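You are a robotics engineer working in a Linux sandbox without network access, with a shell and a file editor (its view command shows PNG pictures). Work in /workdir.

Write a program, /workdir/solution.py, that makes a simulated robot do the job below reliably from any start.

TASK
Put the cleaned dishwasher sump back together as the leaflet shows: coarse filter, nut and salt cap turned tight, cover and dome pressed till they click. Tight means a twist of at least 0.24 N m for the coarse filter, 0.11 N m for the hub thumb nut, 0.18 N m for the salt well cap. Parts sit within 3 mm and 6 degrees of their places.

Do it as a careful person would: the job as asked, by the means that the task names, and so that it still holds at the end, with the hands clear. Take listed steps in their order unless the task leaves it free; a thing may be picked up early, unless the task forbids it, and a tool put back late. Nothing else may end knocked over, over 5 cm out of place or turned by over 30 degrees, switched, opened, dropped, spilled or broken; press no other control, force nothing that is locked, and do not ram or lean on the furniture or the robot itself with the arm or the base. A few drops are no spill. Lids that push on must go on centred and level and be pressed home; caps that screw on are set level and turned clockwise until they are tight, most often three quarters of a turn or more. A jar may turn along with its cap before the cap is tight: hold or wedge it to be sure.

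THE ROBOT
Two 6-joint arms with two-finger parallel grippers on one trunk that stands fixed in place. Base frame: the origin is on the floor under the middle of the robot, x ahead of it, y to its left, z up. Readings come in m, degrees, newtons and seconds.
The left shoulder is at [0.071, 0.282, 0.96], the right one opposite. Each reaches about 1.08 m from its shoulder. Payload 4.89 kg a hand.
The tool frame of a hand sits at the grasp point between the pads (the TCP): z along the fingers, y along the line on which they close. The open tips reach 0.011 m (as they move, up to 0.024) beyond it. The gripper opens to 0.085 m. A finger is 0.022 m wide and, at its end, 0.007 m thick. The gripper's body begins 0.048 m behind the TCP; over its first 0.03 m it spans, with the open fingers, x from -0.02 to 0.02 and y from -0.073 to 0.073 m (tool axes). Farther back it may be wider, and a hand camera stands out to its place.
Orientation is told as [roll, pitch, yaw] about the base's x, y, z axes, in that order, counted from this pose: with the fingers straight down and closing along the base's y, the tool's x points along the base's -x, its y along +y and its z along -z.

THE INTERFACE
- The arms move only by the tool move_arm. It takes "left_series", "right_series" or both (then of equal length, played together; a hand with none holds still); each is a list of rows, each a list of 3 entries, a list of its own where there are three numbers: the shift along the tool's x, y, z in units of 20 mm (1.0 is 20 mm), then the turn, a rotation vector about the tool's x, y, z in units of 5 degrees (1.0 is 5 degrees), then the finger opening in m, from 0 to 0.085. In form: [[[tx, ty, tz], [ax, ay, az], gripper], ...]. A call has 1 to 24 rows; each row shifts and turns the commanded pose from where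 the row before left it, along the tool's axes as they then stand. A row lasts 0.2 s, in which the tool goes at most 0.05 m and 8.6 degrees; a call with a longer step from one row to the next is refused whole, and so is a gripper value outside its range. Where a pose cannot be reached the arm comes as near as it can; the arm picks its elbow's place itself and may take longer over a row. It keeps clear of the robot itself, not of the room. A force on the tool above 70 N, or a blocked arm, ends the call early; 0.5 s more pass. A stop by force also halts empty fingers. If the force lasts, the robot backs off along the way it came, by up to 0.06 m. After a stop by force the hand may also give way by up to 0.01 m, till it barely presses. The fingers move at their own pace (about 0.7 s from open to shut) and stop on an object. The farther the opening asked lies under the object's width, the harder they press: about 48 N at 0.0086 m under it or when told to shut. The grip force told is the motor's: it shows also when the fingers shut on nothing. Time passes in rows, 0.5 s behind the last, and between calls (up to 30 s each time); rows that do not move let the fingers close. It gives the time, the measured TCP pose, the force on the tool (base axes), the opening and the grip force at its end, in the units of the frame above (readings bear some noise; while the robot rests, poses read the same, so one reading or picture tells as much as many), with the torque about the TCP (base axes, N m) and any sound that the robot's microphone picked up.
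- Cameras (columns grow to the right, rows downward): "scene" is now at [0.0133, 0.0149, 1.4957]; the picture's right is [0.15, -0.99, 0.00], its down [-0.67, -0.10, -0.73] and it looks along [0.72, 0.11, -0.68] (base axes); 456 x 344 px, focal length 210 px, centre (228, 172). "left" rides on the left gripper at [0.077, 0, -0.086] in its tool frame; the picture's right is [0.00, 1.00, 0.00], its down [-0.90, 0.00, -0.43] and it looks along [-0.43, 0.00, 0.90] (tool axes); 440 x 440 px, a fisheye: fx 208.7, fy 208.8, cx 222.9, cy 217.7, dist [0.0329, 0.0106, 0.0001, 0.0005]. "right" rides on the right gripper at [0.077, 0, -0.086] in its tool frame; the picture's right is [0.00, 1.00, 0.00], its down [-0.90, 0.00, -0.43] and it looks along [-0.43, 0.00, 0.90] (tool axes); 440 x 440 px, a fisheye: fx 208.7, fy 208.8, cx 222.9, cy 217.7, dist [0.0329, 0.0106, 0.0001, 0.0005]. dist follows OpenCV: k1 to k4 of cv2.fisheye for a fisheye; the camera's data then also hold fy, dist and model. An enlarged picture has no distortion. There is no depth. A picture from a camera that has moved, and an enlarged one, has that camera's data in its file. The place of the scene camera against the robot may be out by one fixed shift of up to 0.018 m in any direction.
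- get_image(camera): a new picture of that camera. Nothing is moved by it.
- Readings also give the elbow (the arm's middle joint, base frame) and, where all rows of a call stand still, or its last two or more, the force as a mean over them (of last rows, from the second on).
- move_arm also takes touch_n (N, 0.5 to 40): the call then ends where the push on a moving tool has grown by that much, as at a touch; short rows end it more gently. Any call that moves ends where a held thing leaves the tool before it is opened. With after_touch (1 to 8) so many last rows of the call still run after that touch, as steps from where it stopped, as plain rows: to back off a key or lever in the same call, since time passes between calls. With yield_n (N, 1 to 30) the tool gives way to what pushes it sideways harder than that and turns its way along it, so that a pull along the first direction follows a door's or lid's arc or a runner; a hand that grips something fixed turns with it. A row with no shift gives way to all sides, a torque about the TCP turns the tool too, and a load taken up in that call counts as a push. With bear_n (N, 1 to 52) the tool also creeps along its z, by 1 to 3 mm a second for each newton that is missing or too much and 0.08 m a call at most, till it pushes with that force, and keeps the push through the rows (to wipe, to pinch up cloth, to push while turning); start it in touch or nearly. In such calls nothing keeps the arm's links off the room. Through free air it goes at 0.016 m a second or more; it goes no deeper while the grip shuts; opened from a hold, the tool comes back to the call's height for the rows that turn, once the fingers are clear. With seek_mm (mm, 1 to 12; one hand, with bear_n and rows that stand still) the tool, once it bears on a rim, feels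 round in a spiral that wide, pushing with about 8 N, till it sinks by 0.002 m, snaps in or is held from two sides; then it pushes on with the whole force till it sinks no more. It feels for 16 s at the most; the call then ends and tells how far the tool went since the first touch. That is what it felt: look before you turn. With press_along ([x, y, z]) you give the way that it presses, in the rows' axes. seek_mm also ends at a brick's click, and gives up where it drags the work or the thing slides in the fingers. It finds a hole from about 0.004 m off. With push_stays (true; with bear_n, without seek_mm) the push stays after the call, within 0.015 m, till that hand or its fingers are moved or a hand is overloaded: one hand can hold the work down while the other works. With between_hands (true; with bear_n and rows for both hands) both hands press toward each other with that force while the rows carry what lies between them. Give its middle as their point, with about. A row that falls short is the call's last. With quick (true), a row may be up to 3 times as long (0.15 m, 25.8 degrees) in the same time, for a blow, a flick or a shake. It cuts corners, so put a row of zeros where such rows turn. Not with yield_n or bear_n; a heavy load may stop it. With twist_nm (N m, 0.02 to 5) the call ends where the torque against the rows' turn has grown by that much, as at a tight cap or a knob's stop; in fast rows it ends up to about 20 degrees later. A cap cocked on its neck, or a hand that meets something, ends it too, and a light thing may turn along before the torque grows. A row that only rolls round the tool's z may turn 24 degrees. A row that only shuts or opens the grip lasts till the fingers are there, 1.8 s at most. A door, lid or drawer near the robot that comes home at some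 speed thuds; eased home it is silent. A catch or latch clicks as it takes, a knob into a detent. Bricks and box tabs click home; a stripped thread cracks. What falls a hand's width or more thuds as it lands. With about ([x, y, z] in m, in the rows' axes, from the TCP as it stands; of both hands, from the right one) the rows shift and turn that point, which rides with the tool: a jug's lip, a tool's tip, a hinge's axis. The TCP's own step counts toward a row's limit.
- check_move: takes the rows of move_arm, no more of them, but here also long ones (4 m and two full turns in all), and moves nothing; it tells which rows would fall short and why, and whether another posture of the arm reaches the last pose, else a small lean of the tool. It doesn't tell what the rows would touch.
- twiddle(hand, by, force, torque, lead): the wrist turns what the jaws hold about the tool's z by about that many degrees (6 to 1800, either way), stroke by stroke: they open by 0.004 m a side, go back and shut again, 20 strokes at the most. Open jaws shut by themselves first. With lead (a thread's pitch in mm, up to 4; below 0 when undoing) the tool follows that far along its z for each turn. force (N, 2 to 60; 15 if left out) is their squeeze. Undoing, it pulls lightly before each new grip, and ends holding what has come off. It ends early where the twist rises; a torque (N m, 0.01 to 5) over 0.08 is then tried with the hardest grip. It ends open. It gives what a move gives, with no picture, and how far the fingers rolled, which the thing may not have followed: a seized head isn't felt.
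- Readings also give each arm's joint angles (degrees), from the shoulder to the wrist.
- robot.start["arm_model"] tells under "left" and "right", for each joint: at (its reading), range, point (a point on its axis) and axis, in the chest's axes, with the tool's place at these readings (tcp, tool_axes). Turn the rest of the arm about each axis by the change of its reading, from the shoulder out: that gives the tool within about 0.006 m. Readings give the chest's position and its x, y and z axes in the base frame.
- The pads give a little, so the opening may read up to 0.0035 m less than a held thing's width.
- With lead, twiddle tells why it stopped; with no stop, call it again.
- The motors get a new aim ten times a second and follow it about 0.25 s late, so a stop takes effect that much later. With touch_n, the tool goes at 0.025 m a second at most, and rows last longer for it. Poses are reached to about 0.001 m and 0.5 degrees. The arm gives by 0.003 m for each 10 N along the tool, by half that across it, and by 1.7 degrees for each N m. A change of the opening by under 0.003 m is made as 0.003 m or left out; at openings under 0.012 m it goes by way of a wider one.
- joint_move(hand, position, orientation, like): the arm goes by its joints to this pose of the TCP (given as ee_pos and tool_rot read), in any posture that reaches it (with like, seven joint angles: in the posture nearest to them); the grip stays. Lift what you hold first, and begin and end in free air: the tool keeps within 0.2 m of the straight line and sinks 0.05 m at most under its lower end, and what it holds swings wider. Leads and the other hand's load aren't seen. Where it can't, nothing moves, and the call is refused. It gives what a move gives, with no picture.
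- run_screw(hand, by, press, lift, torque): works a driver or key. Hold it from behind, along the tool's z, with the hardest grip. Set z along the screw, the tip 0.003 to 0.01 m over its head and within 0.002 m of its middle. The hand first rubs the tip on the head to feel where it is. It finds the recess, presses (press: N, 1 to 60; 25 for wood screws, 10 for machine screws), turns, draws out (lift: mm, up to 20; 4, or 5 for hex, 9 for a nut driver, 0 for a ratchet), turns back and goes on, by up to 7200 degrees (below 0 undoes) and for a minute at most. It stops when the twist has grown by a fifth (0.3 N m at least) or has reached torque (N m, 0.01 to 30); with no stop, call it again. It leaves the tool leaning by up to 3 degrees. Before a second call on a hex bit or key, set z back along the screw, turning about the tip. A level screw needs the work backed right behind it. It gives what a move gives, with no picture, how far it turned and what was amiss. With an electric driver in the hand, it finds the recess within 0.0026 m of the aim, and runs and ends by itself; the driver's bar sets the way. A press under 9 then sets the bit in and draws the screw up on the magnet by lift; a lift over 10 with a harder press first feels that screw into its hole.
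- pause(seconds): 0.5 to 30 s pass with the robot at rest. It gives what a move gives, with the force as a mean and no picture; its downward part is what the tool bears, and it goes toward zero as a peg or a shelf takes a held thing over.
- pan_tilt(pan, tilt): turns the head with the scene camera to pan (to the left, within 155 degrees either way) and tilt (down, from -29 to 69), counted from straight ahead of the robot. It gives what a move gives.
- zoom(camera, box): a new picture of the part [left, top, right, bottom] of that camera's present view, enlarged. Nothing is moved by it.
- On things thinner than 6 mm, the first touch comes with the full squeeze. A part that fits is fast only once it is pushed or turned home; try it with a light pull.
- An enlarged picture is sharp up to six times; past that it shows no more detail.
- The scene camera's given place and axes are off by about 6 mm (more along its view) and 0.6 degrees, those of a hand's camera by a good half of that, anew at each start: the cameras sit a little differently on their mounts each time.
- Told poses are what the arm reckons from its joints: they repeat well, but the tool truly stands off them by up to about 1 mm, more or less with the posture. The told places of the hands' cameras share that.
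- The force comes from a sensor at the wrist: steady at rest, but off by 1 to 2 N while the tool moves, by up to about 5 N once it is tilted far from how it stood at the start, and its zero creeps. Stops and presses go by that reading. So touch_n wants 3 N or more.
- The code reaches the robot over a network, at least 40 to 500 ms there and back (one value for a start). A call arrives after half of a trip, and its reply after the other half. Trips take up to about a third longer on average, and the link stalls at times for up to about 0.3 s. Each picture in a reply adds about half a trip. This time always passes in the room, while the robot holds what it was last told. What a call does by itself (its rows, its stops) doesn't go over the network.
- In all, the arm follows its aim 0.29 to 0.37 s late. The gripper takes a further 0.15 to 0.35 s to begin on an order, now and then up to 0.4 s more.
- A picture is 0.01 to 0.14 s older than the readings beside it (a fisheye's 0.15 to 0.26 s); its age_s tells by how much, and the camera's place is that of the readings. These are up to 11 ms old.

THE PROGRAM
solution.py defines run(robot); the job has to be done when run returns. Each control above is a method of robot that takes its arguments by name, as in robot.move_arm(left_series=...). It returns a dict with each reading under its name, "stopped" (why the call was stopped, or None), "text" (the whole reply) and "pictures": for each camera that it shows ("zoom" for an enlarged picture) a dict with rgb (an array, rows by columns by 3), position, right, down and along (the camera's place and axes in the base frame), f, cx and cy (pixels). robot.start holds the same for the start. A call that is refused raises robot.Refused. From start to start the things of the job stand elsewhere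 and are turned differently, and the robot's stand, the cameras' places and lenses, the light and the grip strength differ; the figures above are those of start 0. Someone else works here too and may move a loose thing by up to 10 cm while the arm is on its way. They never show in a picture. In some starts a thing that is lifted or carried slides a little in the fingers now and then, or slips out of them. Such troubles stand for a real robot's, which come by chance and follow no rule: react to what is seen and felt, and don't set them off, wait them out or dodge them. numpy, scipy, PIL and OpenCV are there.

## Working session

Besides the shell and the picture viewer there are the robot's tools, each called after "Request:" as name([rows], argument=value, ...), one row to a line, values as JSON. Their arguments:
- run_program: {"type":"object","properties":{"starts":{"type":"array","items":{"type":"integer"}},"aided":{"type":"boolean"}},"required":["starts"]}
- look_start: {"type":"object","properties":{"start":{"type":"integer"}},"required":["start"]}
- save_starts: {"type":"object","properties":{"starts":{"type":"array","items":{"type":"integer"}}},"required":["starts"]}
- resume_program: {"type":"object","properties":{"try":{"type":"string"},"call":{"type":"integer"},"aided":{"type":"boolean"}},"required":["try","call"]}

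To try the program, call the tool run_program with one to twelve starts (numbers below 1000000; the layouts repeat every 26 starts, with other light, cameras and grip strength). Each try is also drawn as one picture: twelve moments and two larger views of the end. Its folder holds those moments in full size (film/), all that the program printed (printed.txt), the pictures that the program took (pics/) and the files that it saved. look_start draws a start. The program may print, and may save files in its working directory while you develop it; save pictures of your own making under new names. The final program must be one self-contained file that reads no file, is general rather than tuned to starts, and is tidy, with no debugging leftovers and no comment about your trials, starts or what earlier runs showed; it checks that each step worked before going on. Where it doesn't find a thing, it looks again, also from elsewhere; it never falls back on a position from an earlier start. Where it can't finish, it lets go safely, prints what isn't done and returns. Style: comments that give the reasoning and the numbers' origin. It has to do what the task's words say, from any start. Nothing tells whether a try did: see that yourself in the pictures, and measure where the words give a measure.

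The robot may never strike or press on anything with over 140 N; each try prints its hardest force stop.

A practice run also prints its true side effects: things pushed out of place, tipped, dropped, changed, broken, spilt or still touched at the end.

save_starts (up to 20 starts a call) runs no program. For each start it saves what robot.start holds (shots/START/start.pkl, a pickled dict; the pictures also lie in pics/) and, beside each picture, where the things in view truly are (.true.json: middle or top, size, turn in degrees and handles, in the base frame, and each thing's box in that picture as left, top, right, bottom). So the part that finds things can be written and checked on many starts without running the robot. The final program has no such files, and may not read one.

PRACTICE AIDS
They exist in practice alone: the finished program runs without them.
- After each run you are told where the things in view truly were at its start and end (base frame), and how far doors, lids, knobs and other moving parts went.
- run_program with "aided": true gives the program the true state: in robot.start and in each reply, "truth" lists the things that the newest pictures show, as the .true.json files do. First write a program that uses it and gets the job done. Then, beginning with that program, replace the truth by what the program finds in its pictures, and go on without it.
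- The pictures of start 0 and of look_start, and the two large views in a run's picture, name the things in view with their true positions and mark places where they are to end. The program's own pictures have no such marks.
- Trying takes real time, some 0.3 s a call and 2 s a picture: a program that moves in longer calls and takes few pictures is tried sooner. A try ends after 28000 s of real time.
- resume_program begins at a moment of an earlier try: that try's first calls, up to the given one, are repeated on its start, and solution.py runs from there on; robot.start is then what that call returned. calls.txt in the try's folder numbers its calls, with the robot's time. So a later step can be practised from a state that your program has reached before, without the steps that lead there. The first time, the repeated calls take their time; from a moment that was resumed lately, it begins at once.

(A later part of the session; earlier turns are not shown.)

```bash
cd /workdir; cat src/c_vision.py src/d_body.py
```

```text
# -------------------------------------------------------------------- vision

# Colours as (log R/G, log B/G), with the camera's cast taken out.
HUES = {"red": (0.85, -0.05), "orange": (0.55, -0.45), "yellow": (0.18, -0.8),
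        "green": (-0.5, -0.2), "blue": (-0.35, 0.4)}
WOOD = np.array([0.11, -0.19])
DIRECTIONS = 8      # edge directions that the search tells apart


def camera_pose(picture):
    return frame(np.stack([picture[key] for key in ("right", "down", "along")], 1), picture["position"])


def disc(radius):
    return cv2.getStructuringElement(cv2.MORPH_ELLIPSE, (2 * radius + 1,) * 2)


def nearest_radius(pixels):
    """Maps are kept for a few radii only."""
    return min((1, 2, 3, 5, 8, 12, 18), key=lambda radius: abs(math.log(radius / pixels)))


class View:
    """An enlarged picture of a hand camera: a plain pinhole picture without distortion."""

    def __init__(self, picture, arm):
        self.arm, self.tool, self.gap = arm, arm.pose, arm.gap
        self.told = arm.bias @ camera_pose(picture)
        self.focal = np.array([picture["f"], picture.get("fy", picture["f"])])
        self.middle = np.array([picture["cx"], picture["cy"]]) - 0.5
        self.rgb = picture["rgb"]
        self._cache = {}

    def _kept(self, key, make):
        if key not in self._cache:
            self._cache[key] = make()
        return self._cache[key]

    @property
    def camera(self):
        return self.told @ self.arm.mount

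    @property
    def image(self):
        """Logarithms make an edge as strong in the shade as in the light."""
        return self._kept("image", lambda: cv2.GaussianBlur(np.log(self.rgb.astype(np.float32) + 15), (0, 0), 0.8))

    def pixels(self, local):
        return local[..., :2] / np.maximum(local[..., 2:], 0.01) * self.focal + self.middle

    def project(self, points):
        return self.pixels(apply(inverse(self.camera), points))

    def scale(self, point):
        """Pixels per metre at that point."""
        return self.focal[0] / max(apply(inverse(self.camera), point[None])[0, 2], 0.05)

    def lookup(self, uv):
        """Rows and columns of the pixels, and whether they lie in the picture and beside the fingers."""
        def unhidden():
            mask = np.zeros(self.rgb.shape[:2], np.uint8)
            mask[4:-4, 4:-4] = 1
            for corners in finger_boxes(self.gap):
                hull = cv2.convexHull(self.project(apply(self.tool, corners)).round().astype(np.int32))
                cv2.fillConvexPoly(mask, hull, 0)
            return mask.astype(bool)

        mask = self._kept("mask", unhidden)
        column, row = (np.clip(uv[..., i] + 0.5, 0, mask.shape[1 - i] - 1).astype(np.int32) for i in (0, 1))
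        return row, column, mask[row, column]

    @property
    def grain(self):
        """The usual gradient on plain surfaces, which an edge has to stand out from."""
        def measure():
            return float(np.percentile(np.linalg.norm(np.diff(self.image[::3], axis=1), axis=2), 40)) / math.sqrt(3)
        return self._kept("grain", measure)

    def edge_map(self, reach):
        """Per pixel and direction: how clearly such an edge runs within reach (pixels).

        What answers in every direction, like mesh or print, is taken off.
        """
        def make():
            image = cv2.GaussianBlur(self.image, (0, 0), 0.7)
            gx, gy = cv2.Sobel(image, -1, 1, 0) / 8, cv2.Sobel(image, -1, 0, 1) / 8
            xx, yy, xy = (gx * gx).mean(2), (gy * gy).mean(2), (gx * gy).mean(2)
            energy = np.hypot(xx - yy, 2 * xy)
            strength = energy / (energy + (2 * self.grain + 0.008) ** 2)
            normal = 0.5 * np.arctan2(2 * xy, xx - yy)
            layers = [strength * np.sin(normal - i * np.pi / DIRECTIONS) ** 8 for i in range(DIRECTIONS)]
            layers = np.stack([cv2.GaussianBlur(cv2.dilate(layer, disc(radius)), (0, 0), 0.5 * radius + 0.5)
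                               for layer in layers], -1)
            return np.clip((layers - 0.6 * np.roll(layers, DIRECTIONS // 2, -1)) * 255, 0, 255).astype(np.uint8)

        radius = nearest_radius(reach)
        return self._kept(("edges", radius), make)

    def colour_map(self, colour, reach=0):
        """Per pixel: how well that colour shows within reach (pixels), from 0 to 255."""
        def make():
            image = cv2.GaussianBlur(self.image, (0, 0), 1.0)
            chroma = image[..., [0, 2]] - image[..., 1:2] - self.arm.cast
            light = image.mean(2) - np.median(image[::4, ::4].mean(2))
            if colour in HUES:
                hue = np.array(HUES[colour])
                off_hue = angle_between(chroma, hue)
                match = ramp(np.linalg.norm(chroma, axis=2) / np.linalg.norm(hue), 0.35, 0.55) * ramp(off_hue, 24, 14)
            elif colour == "wood":
                match = ramp(np.linalg.norm(chroma - WOOD, axis=2), 0.16, 0.08)
            else:
                match = ramp(chroma[..., 0] - chroma[..., 1], 0.22, 0.12) * ramp(np.linalg.norm(chroma, axis=2), 0.3, 0.2)
                if colour == "dark":
                    match *= ramp(light, 0.1, -0.3)
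                elif colour == "white":
                    match *= ramp(light, -0.4, -0.1)
            return (match * 255).astype(np.uint8)

        plain, radius = self._kept(colour, make), nearest_radius(reach) if reach else 0
        return self._kept((colour, radius), lambda: cv2.dilate(plain, disc(radius)))

    def forget(self):
        self._cache = {}


def ramp(value, zero_at, one_at):
    return np.clip((value - zero_at) / (one_at - zero_at), 0, 1)


def share(matches, weights, directions):
    """The weight of the matches, less by as much as they favour one direction (radians) in the picture.

    A true outline matches all round; a chance one only lies along some straight edges.
    """
    hits = (matches * weights).sum(-1)
    mean = hits / (weights.sum(-1) + 1e-9)
    return hits - np.abs(((matches - mean[..., None]) * weights * np.exp(2j * directions)).sum(-1))


def colour_score(thing, poses, views, reach=0):
    """How much of the thing would lie within reach (m) of its colour. Points inside it fall on it from any side."""
    hits, seen = np.zeros(len(poses)), np.zeros(len(poses))
    for view in views:
        row, column, ok = view.lookup(view.pixels(apply(inverse(view.camera) @ poses, thing.core)))
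        if ok.any():
            pixels = reach * view.scale(poses[ok.any(1), :3, 3].mean(0))
            hits += (view.colour_map(thing.colour, pixels)[row, column] * ok).sum(1) / 255
        seen += ok.sum(1)
    return hits / np.maximum(seen, 0.3 * len(thing.core))


def edge_score(thing, poses, views, reach):
    """How much of the thing's outline would lie within reach (m) of fitting edges."""
    shape = thing.shape
    every = max(1, len(shape.edges) // 110)
    hits, seen = np.zeros(len(poses)), np.zeros(len(poses))
    whole = np.full(len(poses), 1e-6)
    for view in views:
        relative = inverse(view.camera) @ poses
        centre = thing.centre(relative)
        margin = shape.radius * view.focal[0] / np.maximum(centre[:, 2:], 0.05)
        uv = view.pixels(centre)
        inside = np.flatnonzero(np.all((uv > -margin) & (uv < np.array(view.rgb.shape[1::-1]) + margin), 1))
        if len(inside) == 0:
            continue
        edges = view.edge_map(reach * view.focal[0] / np.median(centre[inside, 2]).clip(0.05))
        for chunk in np.array_split(inside, len(inside) // 3000 + 1):
            pose = relative[chunk]
            points, tangents, weights = shape.outline(inverse(pose)[:, :3, 3], every)
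            local, along = apply(pose, points), tangents @ np.swapaxes(pose[:, :3, :3], 1, 2)
            flat = along[..., :2] * local[..., 2:] - local[..., :2] * along[..., 2:]
            direction = np.arctan2(flat[..., 1], flat[..., 0]).astype(np.float32)
            row, column, ok = view.lookup(view.pixels(local))
            layer = np.round(direction * DIRECTIONS / np.pi).astype(int) % DIRECTIONS
            hits[chunk] += share(edges[row, column, layer] / 255, weights * ok, direction)
            seen[chunk] += (weights * ok).sum(1)
            whole[chunk] = np.maximum(whole[chunk], weights.sum(1))
    return hits / np.maximum(seen, 0.5 * whole)


def overlap(thing, poses, others):
    """How deep the thing would reach into the others."""
    points = np.r_[thing.shape.edges[::len(thing.shape.edges) // 24 + 1, 0], thing.core, [thing.shape.middle]]
    points = points[thing.shape.distance(points) < MM]
    depth = np.zeros(len(poses))
    for other in others:
        near = np.linalg.norm(thing.centre(poses) - other.centre(), axis=1) < thing.shape.radius + other.shape.radius
        depth[near] = np.maximum(depth[near], -other.distance(apply(poses[near], points), 0.0).min(1))
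    return depth


def search(thing, poses, views, step, keep=3, lean=1.0, lift=1.0, others=()):
    """The best few distinct poses from a grid with that step, each narrowed down by random tries.

    lean and lift say how freely tilt and height may change on the way. None reaches into the other things.
    """
    def score(candidates, reach):
        return edge_score(thing, candidates, views, reach) * (0.3 + colour_score(thing, candidates, views, reach / 2))

    colours = colour_score(thing, poses, views, 0.3 * step)
    poses = poses[colours >= 0.5 * colours.max()]
    poses = poses[overlap(thing, poses, others) < step + 2 * MM]
    if len(poses) == 0:
        return []
    scores, best = score(poses, 0.6 * step), []
    probes = apply(poses, thing.shape.middle + np.array([[0, 0, 0], [0, 0, 0.03], [0.03, 0, 0]]))
    probes = probes[:, :2] if getattr(thing, "round", False) else probes
    while len(best) < keep and scores.max() > 0:
        i = scores.argmax()
        best.append(poses[i])
        scores[np.linalg.norm(probes - probes[i], axis=2).max(1) < 2.5 * step] = 0
    if not best:
        return []
    middle = shift(*thing.shape.middle)
    best = np.array(best) @ middle
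    spread = np.array([1, 1, 0.6 * lift, lean, lean, 1]) / np.r_[1, 1, 1, [thing.shape.radius] * 3]
    for size in 0.5 * step * np.array([1, 0.8, 0.6, 0.45, 0.3, 0.2]):
        steps = RANDOM.normal(size=(len(best), 150, 6)) * spread * size
        steps[:, 0] = 0
        tries = nudged(best[:, None], steps)
        scores = score((tries @ inverse(middle)).reshape(-1, 4, 4), max(size, 0.4 * MM)).reshape(len(best), -1)
        best = tries[np.arange(len(best)), scores.argmax(1)]
    return list(best[np.argsort(-scores.max(1))] @ inverse(middle))


def hidden(points, eye, things):
    """Which points have some thing between them and the eye."""
    rays, result = unit(eye - points), np.zeros(len(points), bool)
    for thing in things:
        back, shape = inverse(thing.pose), thing.shape
        start, way = apply(back, points), rays @ back[:3, :3].T + 1e-9
        ends = np.stack([(shape.low - start) / way, (shape.high - start) / way])
        first, last = np.maximum(ends.min(0).max(1), 0.6 * MM), np.minimum(ends.max(0).min(1), 0.15)
        through = np.flatnonzero((last > first) & ~result)
        if len(through):
            depth = first[through, None] + (last - first)[through, None] * np.linspace(0, 1, 40) ** 1.5
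            samples = start[through, None] + way[through, None] * depth[..., None]
            result[through] = shape.distance(samples).min(1) < -0.3 * MM
    return result


def edge_peaks(view, uv, normals, reach):
    """Along each normal: where the picture's edges lie (pixels from uv) and how far they stand out."""
    steps = np.arange(-reach - 1, reach + 1.01, 0.5)
    sideways = normals[:, ::-1] * [-1, 1]
    profile = 0
    for side in (-2, 0, 2):
        spots = (uv[:, None] + steps[:, None] * normals[:, None] + side * sideways[:, None]).astype(np.float32)
        profile = profile + cv2.remap(view.image, spots[..., 0], spots[..., 1], cv2.INTER_LINEAR,
                                      borderMode=cv2.BORDER_REPLICATE) / 3
    slope = np.linalg.norm(profile[:, 2:] - profile[:, :-2], axis=2) / math.sqrt(3)
    before, here, after = slope[:, :-2], slope[:, 1:-1], slope[:, 2:]
    peak = (here >= after) & (here > before)
    between = 0.25 * (after - before) / np.maximum(2 * here - before - after, 1e-9)
    return steps[2:-2] + between * peak, np.clip(here - 1.5 * view.grain, 0, 0.05) * peak


@dataclass
class Fit:
    pose: np.ndarray
    quality: float              # the share of the visible outline that lies on edges, less for a wrong colour
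    information: np.ndarray     # what the pictures alone say of the pose: the inverse of its covariance


def uncertainty(level, height, lean, spin, axes=np.eye(3)):
    """The information matrix for these spreads (mm and degrees) along and about the given axes."""
    both = np.kron(np.eye(2), axes)
    spreads = np.r_[np.array([level, level, height]) * MM, np.radians([lean, lean, spin])]
    return both @ np.diag(spreads ** -2.0) @ both.T


def fit(thing, pose, views, prior, around=None, others=(), widths=(1.2, 0.9, 0.7, 0.5, 0.4, 0.3, 0.3, 0.3)):
    """Draws the model's outline onto the nearest edges, in ever narrower bands (mm).

    prior is the information that holds the pose near `around` (or where it starts).
    """
    around = pose if around is None else around
    shape, visible = thing.shape, {}
    for width in widths:
        information, pull, matched, total = np.zeros((6, 6)), np.zeros(6), 0.0, 1e-6
        for view in views:
            eye = view.camera[:3, 3]
            points, tangents, weights = shape.outline(apply(inverse(pose), eye[None]))
            points, tangents, weights = apply(pose, points[0]), tangents @ pose[:3, :3].T, weights[0]
            uv = view.project(points)
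            if view not in visible:
                ok = (weights > 0) & view.lookup(uv)[2]
                ok[ok] = ~hidden(points[ok], eye, [Thing("", shape, pose), *others])
                visible[view] = ok
            ok = visible[view]
            if ok.sum() < 8:
                continue
            points, uv, weights = points[ok], uv[ok], weights[ok]
            normals = unit(view.project(points + 1e-4 * tangents[ok]) - uv)[:, ::-1] * [-1, 1]
            band = max(0.7, width * MM * view.scale(thing.centre(pose)))
            places, strengths = edge_peaks(view, uv, normals, math.ceil(3 * band))
            strengths = strengths * np.exp(-0.5 * (places / band) ** 2)
            found = strengths.sum(1)
            misses = (strengths * places).sum(1) / (found + 1e-9)
            matches = found / (found + 0.008)
            trust = weights * matches
            matched += share(matches, weights, np.arctan2(normals[:, 1], normals[:, 0]))
            total += weights.sum()
            slopes = np.stack([((view.project(points + 1e-5 * axis) - uv) * normals).sum(1) / 1e-5
                               for axis in np.eye(3)], 1)
            slopes = np.c_[slopes, np.cross(points - pose[:3, 3], slopes)]
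            # Neighbouring points share their errors: about every fifth counts as a new measurement.
            information += slopes.T @ (slopes * trust[:, None]) / band ** 2 / 5
            pull += slopes.T @ (trust * misses) / band ** 2 / 5
        pose = nudged(pose, np.linalg.solve(information + prior, 1.3 * pull + prior @ offset(pose, around)))
    colour = colour_score(thing, pose[None], views)[0] if thing.colour else 1
    return Fit(pose, matched / max(total, min(0.2 * shape.weights.sum(), 60)) * float(ramp(colour, -0.2, 0.6)), information)


def best_fit(thing, poses, views, prior, **options):
    fits = [fit(thing, pose, views, prior, **options) for pose in poses]
    return max(fits, key=lambda f: f.quality, default=Fit(None, 0.0, None))


# ------------------------------------------------------------ arms and hands
# Link lengths, offsets and joint ranges are those of robot.start["arm_model"];
# the gripper's outline was measured in pictures from the other hand.

FINGERS_DOWN = np.diag([-1.0, 1.0, -1.0, 1.0])
UPPER_ARM, FOREARM, WRIST_SIDE, WRIST_AHEAD, WRIST_TO_TCP = 0.425, 0.392, 0.134, 0.1, 0.242
# The elbow keeps a bend of 10 degrees, and each joint a few degrees of its range in hand.
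# From 151 degrees of the fifth joint on, the gripper would meet the wrist.
JOINT_LOW = np.array([-168, -94, 10, -63, -146, -171])
JOINT_HIGH = np.array([168, 110, 160, 270, 146, 171])


def tip_reach(gap):
    """How far the fingertips stand beyond the TCP: they swing on links 57.5 mm long."""
    return math.sqrt(0.0575 ** 2 - (gap / 2 - 0.0055) ** 2) - 0.033


def finger_boxes(gap):
    """Corners (tool frame) of boxes that cover the fingers with a little to spare."""
    inner, tip = gap / 2 / MM, tip_reach(gap) / MM
    boxes = [((-12, 12), (inner - 0.7, inner + 9), (tip - 39, tip + 1)),
             ((-10, 10), (inner + 7, inner + 15), (tip - 45, tip - 5)),
             ((-21, 21), (inner - 1, inner + 35), (tip - 60, tip - 37)),
             ((-21, 21), (0, 78), (-70, -44))]
    return [np.array(list(itertools.product(*box))) * [1, side, 1] * MM for box in boxes for side in (1, -1)]


def hand_spheres(gap, play=0.0):
    """Spheres (x, y, z, radius) that cover the hand while each finger opens by `play` more."""
    inner, tip = gap / 2 / MM, tip_reach(gap) / MM
    pad, back = inner + 7.5 + play / MM, inner + 14 + play / MM
    finger = [(x, y, tip, 0.7) for x in np.linspace(-11, 11, 7) for y in (inner + 0.7, (inner + pad) / 2, pad)]
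    finger += [(x, y, tip - up, 0.7) for x in (-11, 0, 11) for y in (inner + 0.7, pad) for up in (6, 13, 21, 30)]
    finger += [(x, back, tip - up, 0.7) for x in (-8, 0, 8) for up in (6, 14, 24, 34)]
    finger += [(x, inner + 13, tip - 48, 13) for x in (-8, 8)] + [(x, back + 10, tip - 51, 10) for x in (-5, 5)]
    finger += [(0, (back + 70) / 2, -50, 15), (0, 60, -66, 16), (0, 58, -82, 18), (0, 24, -70, 26)]
    body = [(0, 0, -70, 26), (0, 0, -120, 44), (0, 0, -155, 44), (0, 0, -190, 44),
            (81, 0, -98, 24), (-43, 0, -94, 22), (-43, 0, -110, 22)]
    return np.r_[finger, np.array(finger) * [1, -1, 1, 1], body] * MM


class Linkage:
    """Forward and inverse kinematics of one arm; joints are six angles in degrees."""

    def __init__(self, side):
        self.sign = 1 if side == "left" else -1
        self.shoulder = np.array([0.06, 0.42 * self.sign, 0.96])

    def frames(self, joints):
        """Frames at the shoulder, the elbow, the forearm's end, the wrist and the TCP."""
        s, q = self.sign, np.moveaxis(joints, -1, 0)
        shoulder = shift(*self.shoulder) @ turn("z", -s * q[0]) @ turn("y", q[1])
        elbow = shoulder @ shift(z=UPPER_ARM) @ turn("y", q[2])
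        end = elbow @ shift(z=FOREARM) @ turn("y", -q[3])
        wrist = end @ shift(WRIST_AHEAD, -s * WRIST_SIDE) @ turn("x", s * (q[4] - 90))
        return shoulder, elbow, end, wrist, wrist @ turn("z", s * q[5]) @ FINGERS_DOWN @ shift(z=WRIST_TO_TCP)

    def tool(self, joints):
        return self.frames(joints)[-1]

    def posture(self, joints):
        """Whether the arm reaches back over its shoulder, and whether its wrist is flipped."""
        wrist = self.frames(joints)[3][:3, 3] - self.shoulder
        return bool(wrist @ turn("z", -self.sign * joints[0])[:3, 0] < 0), bool(joints[4] < 0)

    def solve(self, tools, posture):
        """Joint angles for the tool poses in that posture, and which of them are within range."""
        s, (backward, flipped) = self.sign, posture
        wrist = tools[..., :3, 3] - WRIST_TO_TCP * tools[..., :3, 2] - self.shoulder
        away = np.hypot(wrist[..., 0], wrist[..., 1])
        aside = s * np.degrees(np.arcsin(np.minimum(WRIST_SIDE / away, 1)))
        azimuth = np.degrees(np.arctan2(wrist[..., 1], wrist[..., 0])) + (180 - aside if backward else aside)
        m = turn("z", -azimuth) @ tools @ FINGERS_DOWN
        pitch = np.degrees(np.arctan2(m[..., 0, 2], m[..., 2, 2])) + 180 * flipped
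        swing = np.degrees(np.arcsin(np.clip(-m[..., 1, 2], -1, 1)))
        roll = np.degrees(np.arctan2(m[..., 1, 0], m[..., 1, 1])) + 180 * flipped
        ahead = np.sqrt(np.maximum(away ** 2 - WRIST_SIDE ** 2, 0)) * (-1 if backward else 1) \
            - WRIST_AHEAD * np.cos(np.radians(pitch))
        above = wrist[..., 2] + WRIST_AHEAD * np.sin(np.radians(pitch))
        bend = np.arccos(np.clip((ahead ** 2 + above ** 2 - UPPER_ARM ** 2 - FOREARM ** 2)
                                 / (2 * UPPER_ARM * FOREARM), -1, 1))
        lift = np.degrees(np.arctan2(ahead, above)
                          - np.arctan2(FOREARM * np.sin(bend), UPPER_ARM + FOREARM * np.cos(bend)))
        joints = np.stack([wrap(-s * azimuth), lift, np.degrees(bend), wrap(lift + np.degrees(bend) - pitch - 105) + 105,
                           wrap(90 + s * (180 - swing if flipped else swing)), wrap(s * roll)], -1)
        # Near a straight wrist, or with the wrist over the shoulder, small steps need wild joint motion.
        regular = (np.abs(swing) < 70) & (away > WRIST_SIDE + 0.04)
        return joints, regular & np.all((joints > JOINT_LOW) & (joints < JOINT_HIGH), -1)

    def spheres(self, joints):
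        """Centres and radii of spheres that cover the arm from its upper arm to its wrist."""
        shoulder, elbow, end, wrist, _ = self.frames(joints)
        inward = -self.sign
        links = [(shoulder, [(0, 0.135 * inward, z, 0.056) for z in (0.15, 0.25, 0.35)]),
                 (elbow, [(0, y * inward, 0, 0.06) for y in (-0.003, 0.07, 0.15)]
                  + [(0, -0.003 * inward, z, r) for z, r in zip(np.arange(1, 12) * 0.032, (0.058, 0.055, 0.05, *[0.044] * 8))]),
                 (end, [(0, y * inward, 0, 0.05) for y in (-0.01, 0.06, 0.134)] + [(-0.03, 0.134 * inward, 0, 0.05)]),
                 (wrist, [(0, 0, 0.02, 0.05), (0, 0, -0.03, 0.05)])]
        centres = np.concatenate([apply(link, np.array(rows)[:, :3]) for link, rows in links], -2)
        return centres, np.array([row[3] for _, rows in links for row in rows])
```

```bash
cd /workdir; cat src/e_arm.py
```

```text
ROW_SHIFT, ROW_TURN = 0.045, 8.0    # just under what one row may do
ROWS_PER_CALL = 24
GIVE = 0.3 * MM                     # how far the arm gives for each newton along the tool
TRAVEL_MARGIN = 10 * MM             # the arm lags and cuts corners by about this much at speed
LINK_MARGIN = 12 * MM               # the links feel no touch, and the room is known to some 5 mm
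EFFORT = np.array([2.0, 2.0, 1.2, 1.0, 1.0, 1.0])   # time that a degree of each joint costs


class Spheres:
    """An obstacle made of spheres: the other arm."""

    def __init__(self, centres, radii):
        self.centres, self.radii = centres, radii

    def distance(self, points, reach):
        low, high = (self.centres - self.radii[:, None]).min(0), (self.centres + self.radii[:, None]).max(0)
        near = np.max(np.maximum(low - points, points - high), -1) < reach
        result = np.full(near.shape, np.inf)
        result[near] = (np.linalg.norm(points[near][:, None] - self.centres, axis=2) - self.radii).min(1)
        return result


def pose_steps(start, end, step, degrees=ROW_TURN):
    """Poses along the straight way to end, no farther apart than step and degrees."""
    way = offset(start, end)
    count = max(1, math.ceil(max(np.linalg.norm(way[:3]) / step, np.degrees(np.linalg.norm(way[3:])) / degrees)))
    return list(nudged(start, np.outer(np.arange(1, count + 1) / count, way)))


def joint_steps(start, end, step):
    count = max(1, math.ceil(np.max(np.abs(end - start) * EFFORT) / step))
    return start + np.outer(np.arange(1, count + 1) / count, end - start)


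def find_path(start, goal, is_free, rounds=400):
    """Joint waypoints from start to goal: straight, else in an arch, else by two random trees."""
    def open_way(a, b):
        return is_free(joint_steps(a, b, 2.0)).all()

    if open_way(start, goal):
        return [goal]
    for up in (2, 4, 7, 11, 16):
        # Shoulder and wrist turning alike lift the tool without tilting it.
        lift = np.array([0, up, 0, up, 0, 0]) * -np.sign(start[1] + start[2] / 2)
        for way in ([start, start + lift, goal + lift, goal], [start, (start + goal) / 2 + lift, goal]):
            if all(open_way(a, b) for a, b in zip(way, way[1:])):
                return way[1:]
    trees = [[(start, None)], [(goal, None)]]

    def grow(tree, toward):
        nearest = min(tree, key=lambda node: np.linalg.norm((node[0] - toward) * EFFORT))
        steps = joint_steps(nearest[0], toward, 2.0)
        free = int(np.cumprod(is_free(steps)).sum())
        if free:
            tree.append((steps[free - 1], nearest))
        return (tree[-1] if free else nearest), free == len(steps)

    for i in range(rounds):
        spread = RANDOM.choice([8, 20, 20 + 100 * i / rounds]) / EFFORT
        sample = start + RANDOM.random() * (goal - start) + RANDOM.normal(size=6) * spread
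        node, _ = grow(trees[i % 2], np.clip(sample, JOINT_LOW + 1, JOINT_HIGH - 1))
        other, joined = grow(trees[1 - i % 2], node[0])
        if joined:
            halves = [[], []]
            for half, link in zip(halves, (node, other)[::1 - 2 * (i % 2)]):
                while link:
                    half.append(link[0])
                    link = link[1]
            way = halves[0][::-1] + halves[1]
            for _ in range(40):
                # Cut corners between random points of the way.
                a, b = sorted(RANDOM.integers(len(way) - 1, size=2))
                p, q = (way[k] + RANDOM.choice([0, RANDOM.random(), 1]) * (way[k + 1] - way[k]) for k in (a, b))
                if b > a and open_way(p, q):
                    way = way[:a + 1] + [p, q] + way[b + 1:]
            kept = [start]
            while len(way) > 1:
                way = way[next((k for k in range(len(way) - 1, 1, -1) if open_way(way[0], way[k])), 1):]
                kept.append(way[0])
            return kept[1:]
    return None


class Arm:
    """One arm with its hand and camera: readings, straight moves, and travel round obstacles."""

    def __init__(self, robot, side, scene):
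        self.robot, self.side, self.scene = robot, side, scene
        self.linkage = Linkage(side)
        self.clicks = 0
        self.held, self.in_hand = None, None    # the part in the fingers, and its pose in the tool frame
        self.bias = np.eye(4)                   # makes this arm's told poses agree with the other's
        self.read(robot.start)
        self.opening = min(self.gap, 0.085)
        self.lens = robot.start["pictures"][side]
        self.camera_in_tool = inverse(self.pose) @ camera_pose(self.lens)
        self.mount = np.eye(4)      # how the camera truly sits against its told place
        self.cast = np.zeros(2)     # its colour cast
        self.calibrated = False
        self.parked = False

    def read(self, reply):
        def value(name):
            return np.array(reply[f"{self.side}_{name}"], float)

        turned = Rotation.from_euler("xyz", value("tool_rot"), degrees=True).as_matrix()
        self.pose = self.bias @ frame(turned, value("ee_pos")) @ FINGERS_DOWN
        self.joints = np.delete(value("joint angles"), 2)   # the third of the seven is a dummy
        self.posture = self.linkage.posture(self.joints)
        self.force, self.torque = value("contact_force"), value("ft_torque")
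        self.gap, self.squeeze = float(value("finger_gap")), float(value("finger_force"))
        heard = " ".join(line for line in reply["text"].splitlines() if line.startswith("heard"))
        self.clicks += "snap" in heard or "click" in heard
        if self.held:
            self.held.pose = self.pose @ self.in_hand

    def ask(self, control, **arguments):
        try:
            return getattr(self.robot, control)(**arguments)
        except self.robot.Refused as refusal:
            raise Trouble(f"{control} was refused: {refusal}") from refusal

    # ---- moving

    def follow(self, poses, rest=0, **options):
        """Goes through the poses, a row each. Returns why it was stopped, or None."""
        self.parked &= len(poses) == 0
        poses = list(poses) + [None] * rest
        for first in range(0, len(poses), ROWS_PER_CALL):
            rows, last = [], self.pose
            for pose in poses[first:first + ROWS_PER_CALL]:
                step = np.zeros(6) if pose is None else offset(np.eye(4), inverse(last) @ pose)
                parts = math.ceil(max(np.linalg.norm(step[:3]) / 0.049, np.degrees(np.linalg.norm(step[3:])) / 8.5, 1))
                step, last = step / parts, last if pose is None else pose
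                rows.append([(step[:3] / 0.02).tolist(), (np.degrees(step[3:]) / 5).tolist(), self.opening])
            reply = self.ask("move_arm", **{f"{self.side}_series": rows}, **options)
            self.read(reply)
            if reply["stopped"]:
                return reply["stopped"]
        return None

    def rest(self, rows=2, **options):
        return self.follow([], rest=rows, **options)

    def set_opening(self, opening):
        """The fingers need up to 0.75 s to begin and 0.7 s for their whole way."""
        self.opening = float(np.clip(opening, 0, 0.085))
        self.rest(5)

    def move(self, *targets, step=0.02):
        poses = []
        for target in targets:
            poses += pose_steps(poses[-1] if poses else self.pose, target, step, 5.0)
        return self.follow(poses, rest=1)

    def settle(self, target):
        """Takes out what is left after a move, less the half millimetre by which the arm overshoots."""
        miss = target[:3, 3] - self.pose[:3, 3]
        if np.linalg.norm(miss) > 0.8 * MM:
            self.move(self.sparing(shift(*-0.5 * MM * unit(miss)) @ target), step=0.008)

    def sparing(self, target):
        """The wrist has 0.7 degrees of backlash, so chasing a smaller miss only turns it the other way."""
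        close = np.degrees(np.linalg.norm(offset(self.pose, target)[3:])) < 0.8
        return frame(self.pose[:3, :3], target[:3, 3]) if close else target

    def feel(self, target, newtons=5.0, step=0.005):
        """Goes straight toward the target till it touches something. Returns how far short it stayed.

        The arm misses its aim by the same amount as long as it keeps its direction,
        so each further call in that direction takes out the miss of the one before.
        """
        start = self.pose
        self.follow(pose_steps(start, self.sparing(target), step), touch_n=newtons)
        return float((target[:3, 3] - self.pose[:3, 3]) @ unit(target[:3, 3] - start[:3, 3]))

    def pressing(self, newtons):
        """Options for move_arm that push straight down, however the tool leans."""
        return {"bear_n": newtons, "press_along": (-self.pose[2, :3]).tolist()}

    def unload(self, weight):
        """Backs off till it barely presses; else the hand would spring down when the fingers open."""
        for _ in range(2):
            push = self.force[2] - weight
            if push > 3:
                self.move(raised(self.pose, GIVE * (push - 1.5)))

    def as_obstacle(self):
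        centres, radii = self.linkage.spheres(self.joints)
        hand = apply(self.pose, np.array([[0, 0, -0.02], [0.02, 0, -0.09], [0, 0, -0.17]]))
        return Spheres(np.r_[centres, hand], np.r_[radii, 0.08, 0.09, 0.05] + 0.03)

    def clearance(self, joints, hand, things, reach=0.01):
        """The least gap between the things and the hand's spheres or the arm's links, for each set of joints."""
        result = np.full(len(joints), reach)
        links, thickness = self.linkage.spheres(joints)
        bodies = [(apply(self.linkage.tool(joints), hand[:, :3]), hand[:, 3], things),
                  (links, thickness + LINK_MARGIN,
                   self.scene.room + [self.scene.clutter] + [t for t in things if isinstance(t, Spheres)])]
        for centres, radii, obstacles in bodies:
            low, high = centres.min((0, 1)), centres.max((0, 1))
            for thing in obstacles:
                if isinstance(thing, Thing):
                    away = np.maximum(np.maximum(low - thing.centre(), thing.centre() - high), 0)
                    if np.linalg.norm(away) > thing.shape.radius + radii.max() + reach:
                        continue
                result = np.minimum(result, (thing.distance(centres, radii + reach) - radii).min(1))
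        return result

    def travel_room(self, joints):
        """Clearance beyond the margin that travel at speed needs, with whatever the hand holds."""
        hand = hand_spheres(min(self.gap, self.opening), abs(self.gap - self.opening) / 2)
        hand = hand[(hand[:, 3] > MM) | (np.arange(len(hand)) % 3 == 0)]
        if self.held:
            points = apply(self.in_hand, self.held.shape.edges[::4, 0])
            # The far ends of a long part swing wider.
            hand = np.r_[hand, np.c_[points, 0.08 * np.hypot(points[:, 0], points[:, 1])]]
        return self.clearance(joints, hand + [0, 0, 0, TRAVEL_MARGIN], self.scene.in_way_of_travel(self))

    def way_out(self, joints):
        """From a tight spot: small joint steps, each the one that gains most room."""
        moves = np.array(list(itertools.product((0, 1, -1), repeat=5)))
        moves = np.c_[unit(moves), np.zeros(len(moves))] * 2 / EFFORT
        way = [joints]
        while len(way) < 40 and self.travel_room(way[-1][None])[0] < 0:
            best = np.argmax(self.travel_room(way[-1] + moves) - 0.05 * MM * np.count_nonzero(moves, 1))
            if best == 0:
                break
            way.append(way[-1] + moves[best])
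        return way

    def plan(self, goal, rounds=400):
        """Joint waypoints from here to the goal, or None."""
        first, last = self.way_out(self.joints), self.way_out(goal)
        allowed = min(0, *self.travel_room(np.array([first[-1], last[-1]])))

        def is_free(joints):
            # The tool must not swing up, and no row may ask for a straight wrist.
            steady = (self.linkage.tool(joints)[:, 2, 2] < -0.2) & (np.abs(np.abs(joints[:, 4]) - 90) < 70)
            return steady & (self.travel_room(joints) >= allowed)

        way = find_path(first[-1], last[-1], is_free, rounds) if allowed > -TRAVEL_MARGIN / 2 else None
        return way and first[1:] + way + last[-2::-1]

    def travel(self, target, make_way=True):
        """Goes to a pose in free air along a planned way."""
        if make_way:
            self.scene.make_way_for(self)
        goal, reachable = self.linkage.solve(target, self.posture)
        way = self.plan(goal) if reachable else None
        if way is None:
            raise Trouble(f"no free way for the {self.side} arm")
        poses = [self.pose]
        for a, b in zip([self.joints] + way, way):
            fine = self.linkage.tool(joint_steps(a, b, 0.4))
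            for pose, ahead in zip(fine, fine[1:]):
                turned = np.degrees(np.arccos(np.clip((np.sum(poses[-1][:3, :3] * ahead[:3, :3]) - 1) / 2, -1, 1)))
                if np.linalg.norm(ahead[:3, 3] - poses[-1][:3, 3]) > ROW_SHIFT or turned > ROW_TURN:
                    poses.append(pose)
            poses += [fine[-1]] * (1 + (len(fine) > 10))    # a still row keeps the corner from being cut
        # The arm needs a second to come to rest, and a picture is up to 0.26 s older than its told place.
        stopped = self.follow(poses[1:], rest=3)
        miss = offset(self.pose, target)
        if stopped or np.linalg.norm(miss[:3]) > 8 * MM or np.degrees(np.linalg.norm(miss[3:])) > 4:
            raise Trouble(f"the {self.side} arm did not get through ({stopped or 'fell short'})")

    # ---- looking

    def zoom(self, point, half, rest=0):
        """An enlarged picture that reaches `half` metres to each side of the point."""
        self.rest(rest)
        lens = self.lens
        local = apply(inverse(self.pose @ self.camera_in_tool @ self.mount), point[None])[0]
        # The window in the plain picture; enlarging more than six times shows no more detail.
        reach = max(math.atan2(half, np.linalg.norm(local)), math.radians(10))
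        low, high = (np.tan(np.clip(np.arctan2(local[:2], local[2]) + side * reach, -0.95, 0.95)) for side in (-1, 1))
        corners = np.array([[low, [low[0], high[1]]], [[high[0], low[1]], high]])
        # Its corners in the fisheye picture.
        angle = np.arctan(np.linalg.norm(corners, axis=2, keepdims=True))
        bent = angle * (1 + sum(k * angle ** (2 * i + 2) for i, k in enumerate(lens["dist"])))
        uv = np.clip([lens["cx"], lens["cy"]] + lens["f"] * bent * unit(corners), 0, lens["rgb"].shape[1::-1])
        box = uv[0, :, 0].max(), uv[:, 0, 1].max(), uv[1, :, 0].min(), uv[:, 1, 1].min()
        return View(self.ask("zoom", camera=self.side, box=[round(v) for v in box])["pictures"]["zoom"], self)

    def stations(self, point, half, distance, slant, unlike=(), ignore=()):
        """Tool poses from which the camera has a free view of the point, the handiest first, with their costs.

        They favour that distance and slant from straight above, and differ from the views in `unlike`.
        """
        azimuth, lean, factor, roll = (a.ravel() for a in np.meshgrid(
            np.arange(0, 360, 30) + RANDOM.uniform(0, 30), (4, 14, 24, 34, 44, 54), (1, 1.2, 1.5, 1.9),
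            np.arange(0, 360, 20) + RANDOM.uniform(0, 20)))
        # The fingertips show from 6 degrees under the picture's middle, so the point is kept above it.
        above = np.clip(np.degrees(np.arctan2(half, distance * factor)) - 3, 4, 24)
        cameras = shift(*point) @ turn("z", azimuth) @ turn("y", lean) @ shift(z=distance * factor) \
            @ FINGERS_DOWN @ turn("z", roll) @ turn("x", -above)
        tools = cameras @ inverse(self.camera_in_tool)
        joints, ok = self.linkage.solve(tools, self.posture)
        cost = np.max(np.abs(joints - self.joints) * EFFORT, 1) / 90 + ((lean - slant) / 15) ** 2 + 2 * (factor - 1)
        for view in unlike:
            apart = angle_between(cameras[:, :3, 3] - point, view.camera[:3, 3] - point)
            cost += 5 * np.exp(-(apart / 28) ** 2)
            if not self.calibrated:
                # Only different rolls tell a shifted camera from a shifted pan.
                cost += 4 * np.exp(-(angle_between(cameras[:, :3, 0], view.camera[:3, 0]) / 45) ** 2)
        order = np.flatnonzero(ok & (tools[:, 2, 2] < -0.55))
        order = order[np.argsort(cost[order])]
        probes = point + np.r_[[[0, 0, 0]], ring_of_points(min(0.4 * half / MM, 25), 0, 4)]
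        blockers = [thing for thing in self.scene.solid_things() if thing not in ignore]
        for batch in np.array_split(order, len(order) // 40 + 1):
            for i in batch[self.travel_room(joints[batch]) >= 0] if len(batch) else ():
                eye = cameras[i, :3, 3]
                ray = point + np.outer(np.linspace(0, 1, 8), eye - point)
                if not hidden(probes, eye, blockers).any() \
                        and self.scene.other(self).as_obstacle().distance(ray, 0.05).min() > 0:
                    yield tools[i], cost[i]

    def look(self, point, half, distance, slant, unlike=(), ignore=()):
        self.scene.make_way_for(self)
        for tool, _ in itertools.islice(self.stations(point, half, distance, slant, unlike, ignore), 3):
            with suppress(Trouble):
                self.travel(tool)
                return self.zoom(point, half)
        raise Trouble(f"the {self.side} camera gets no free view")
```

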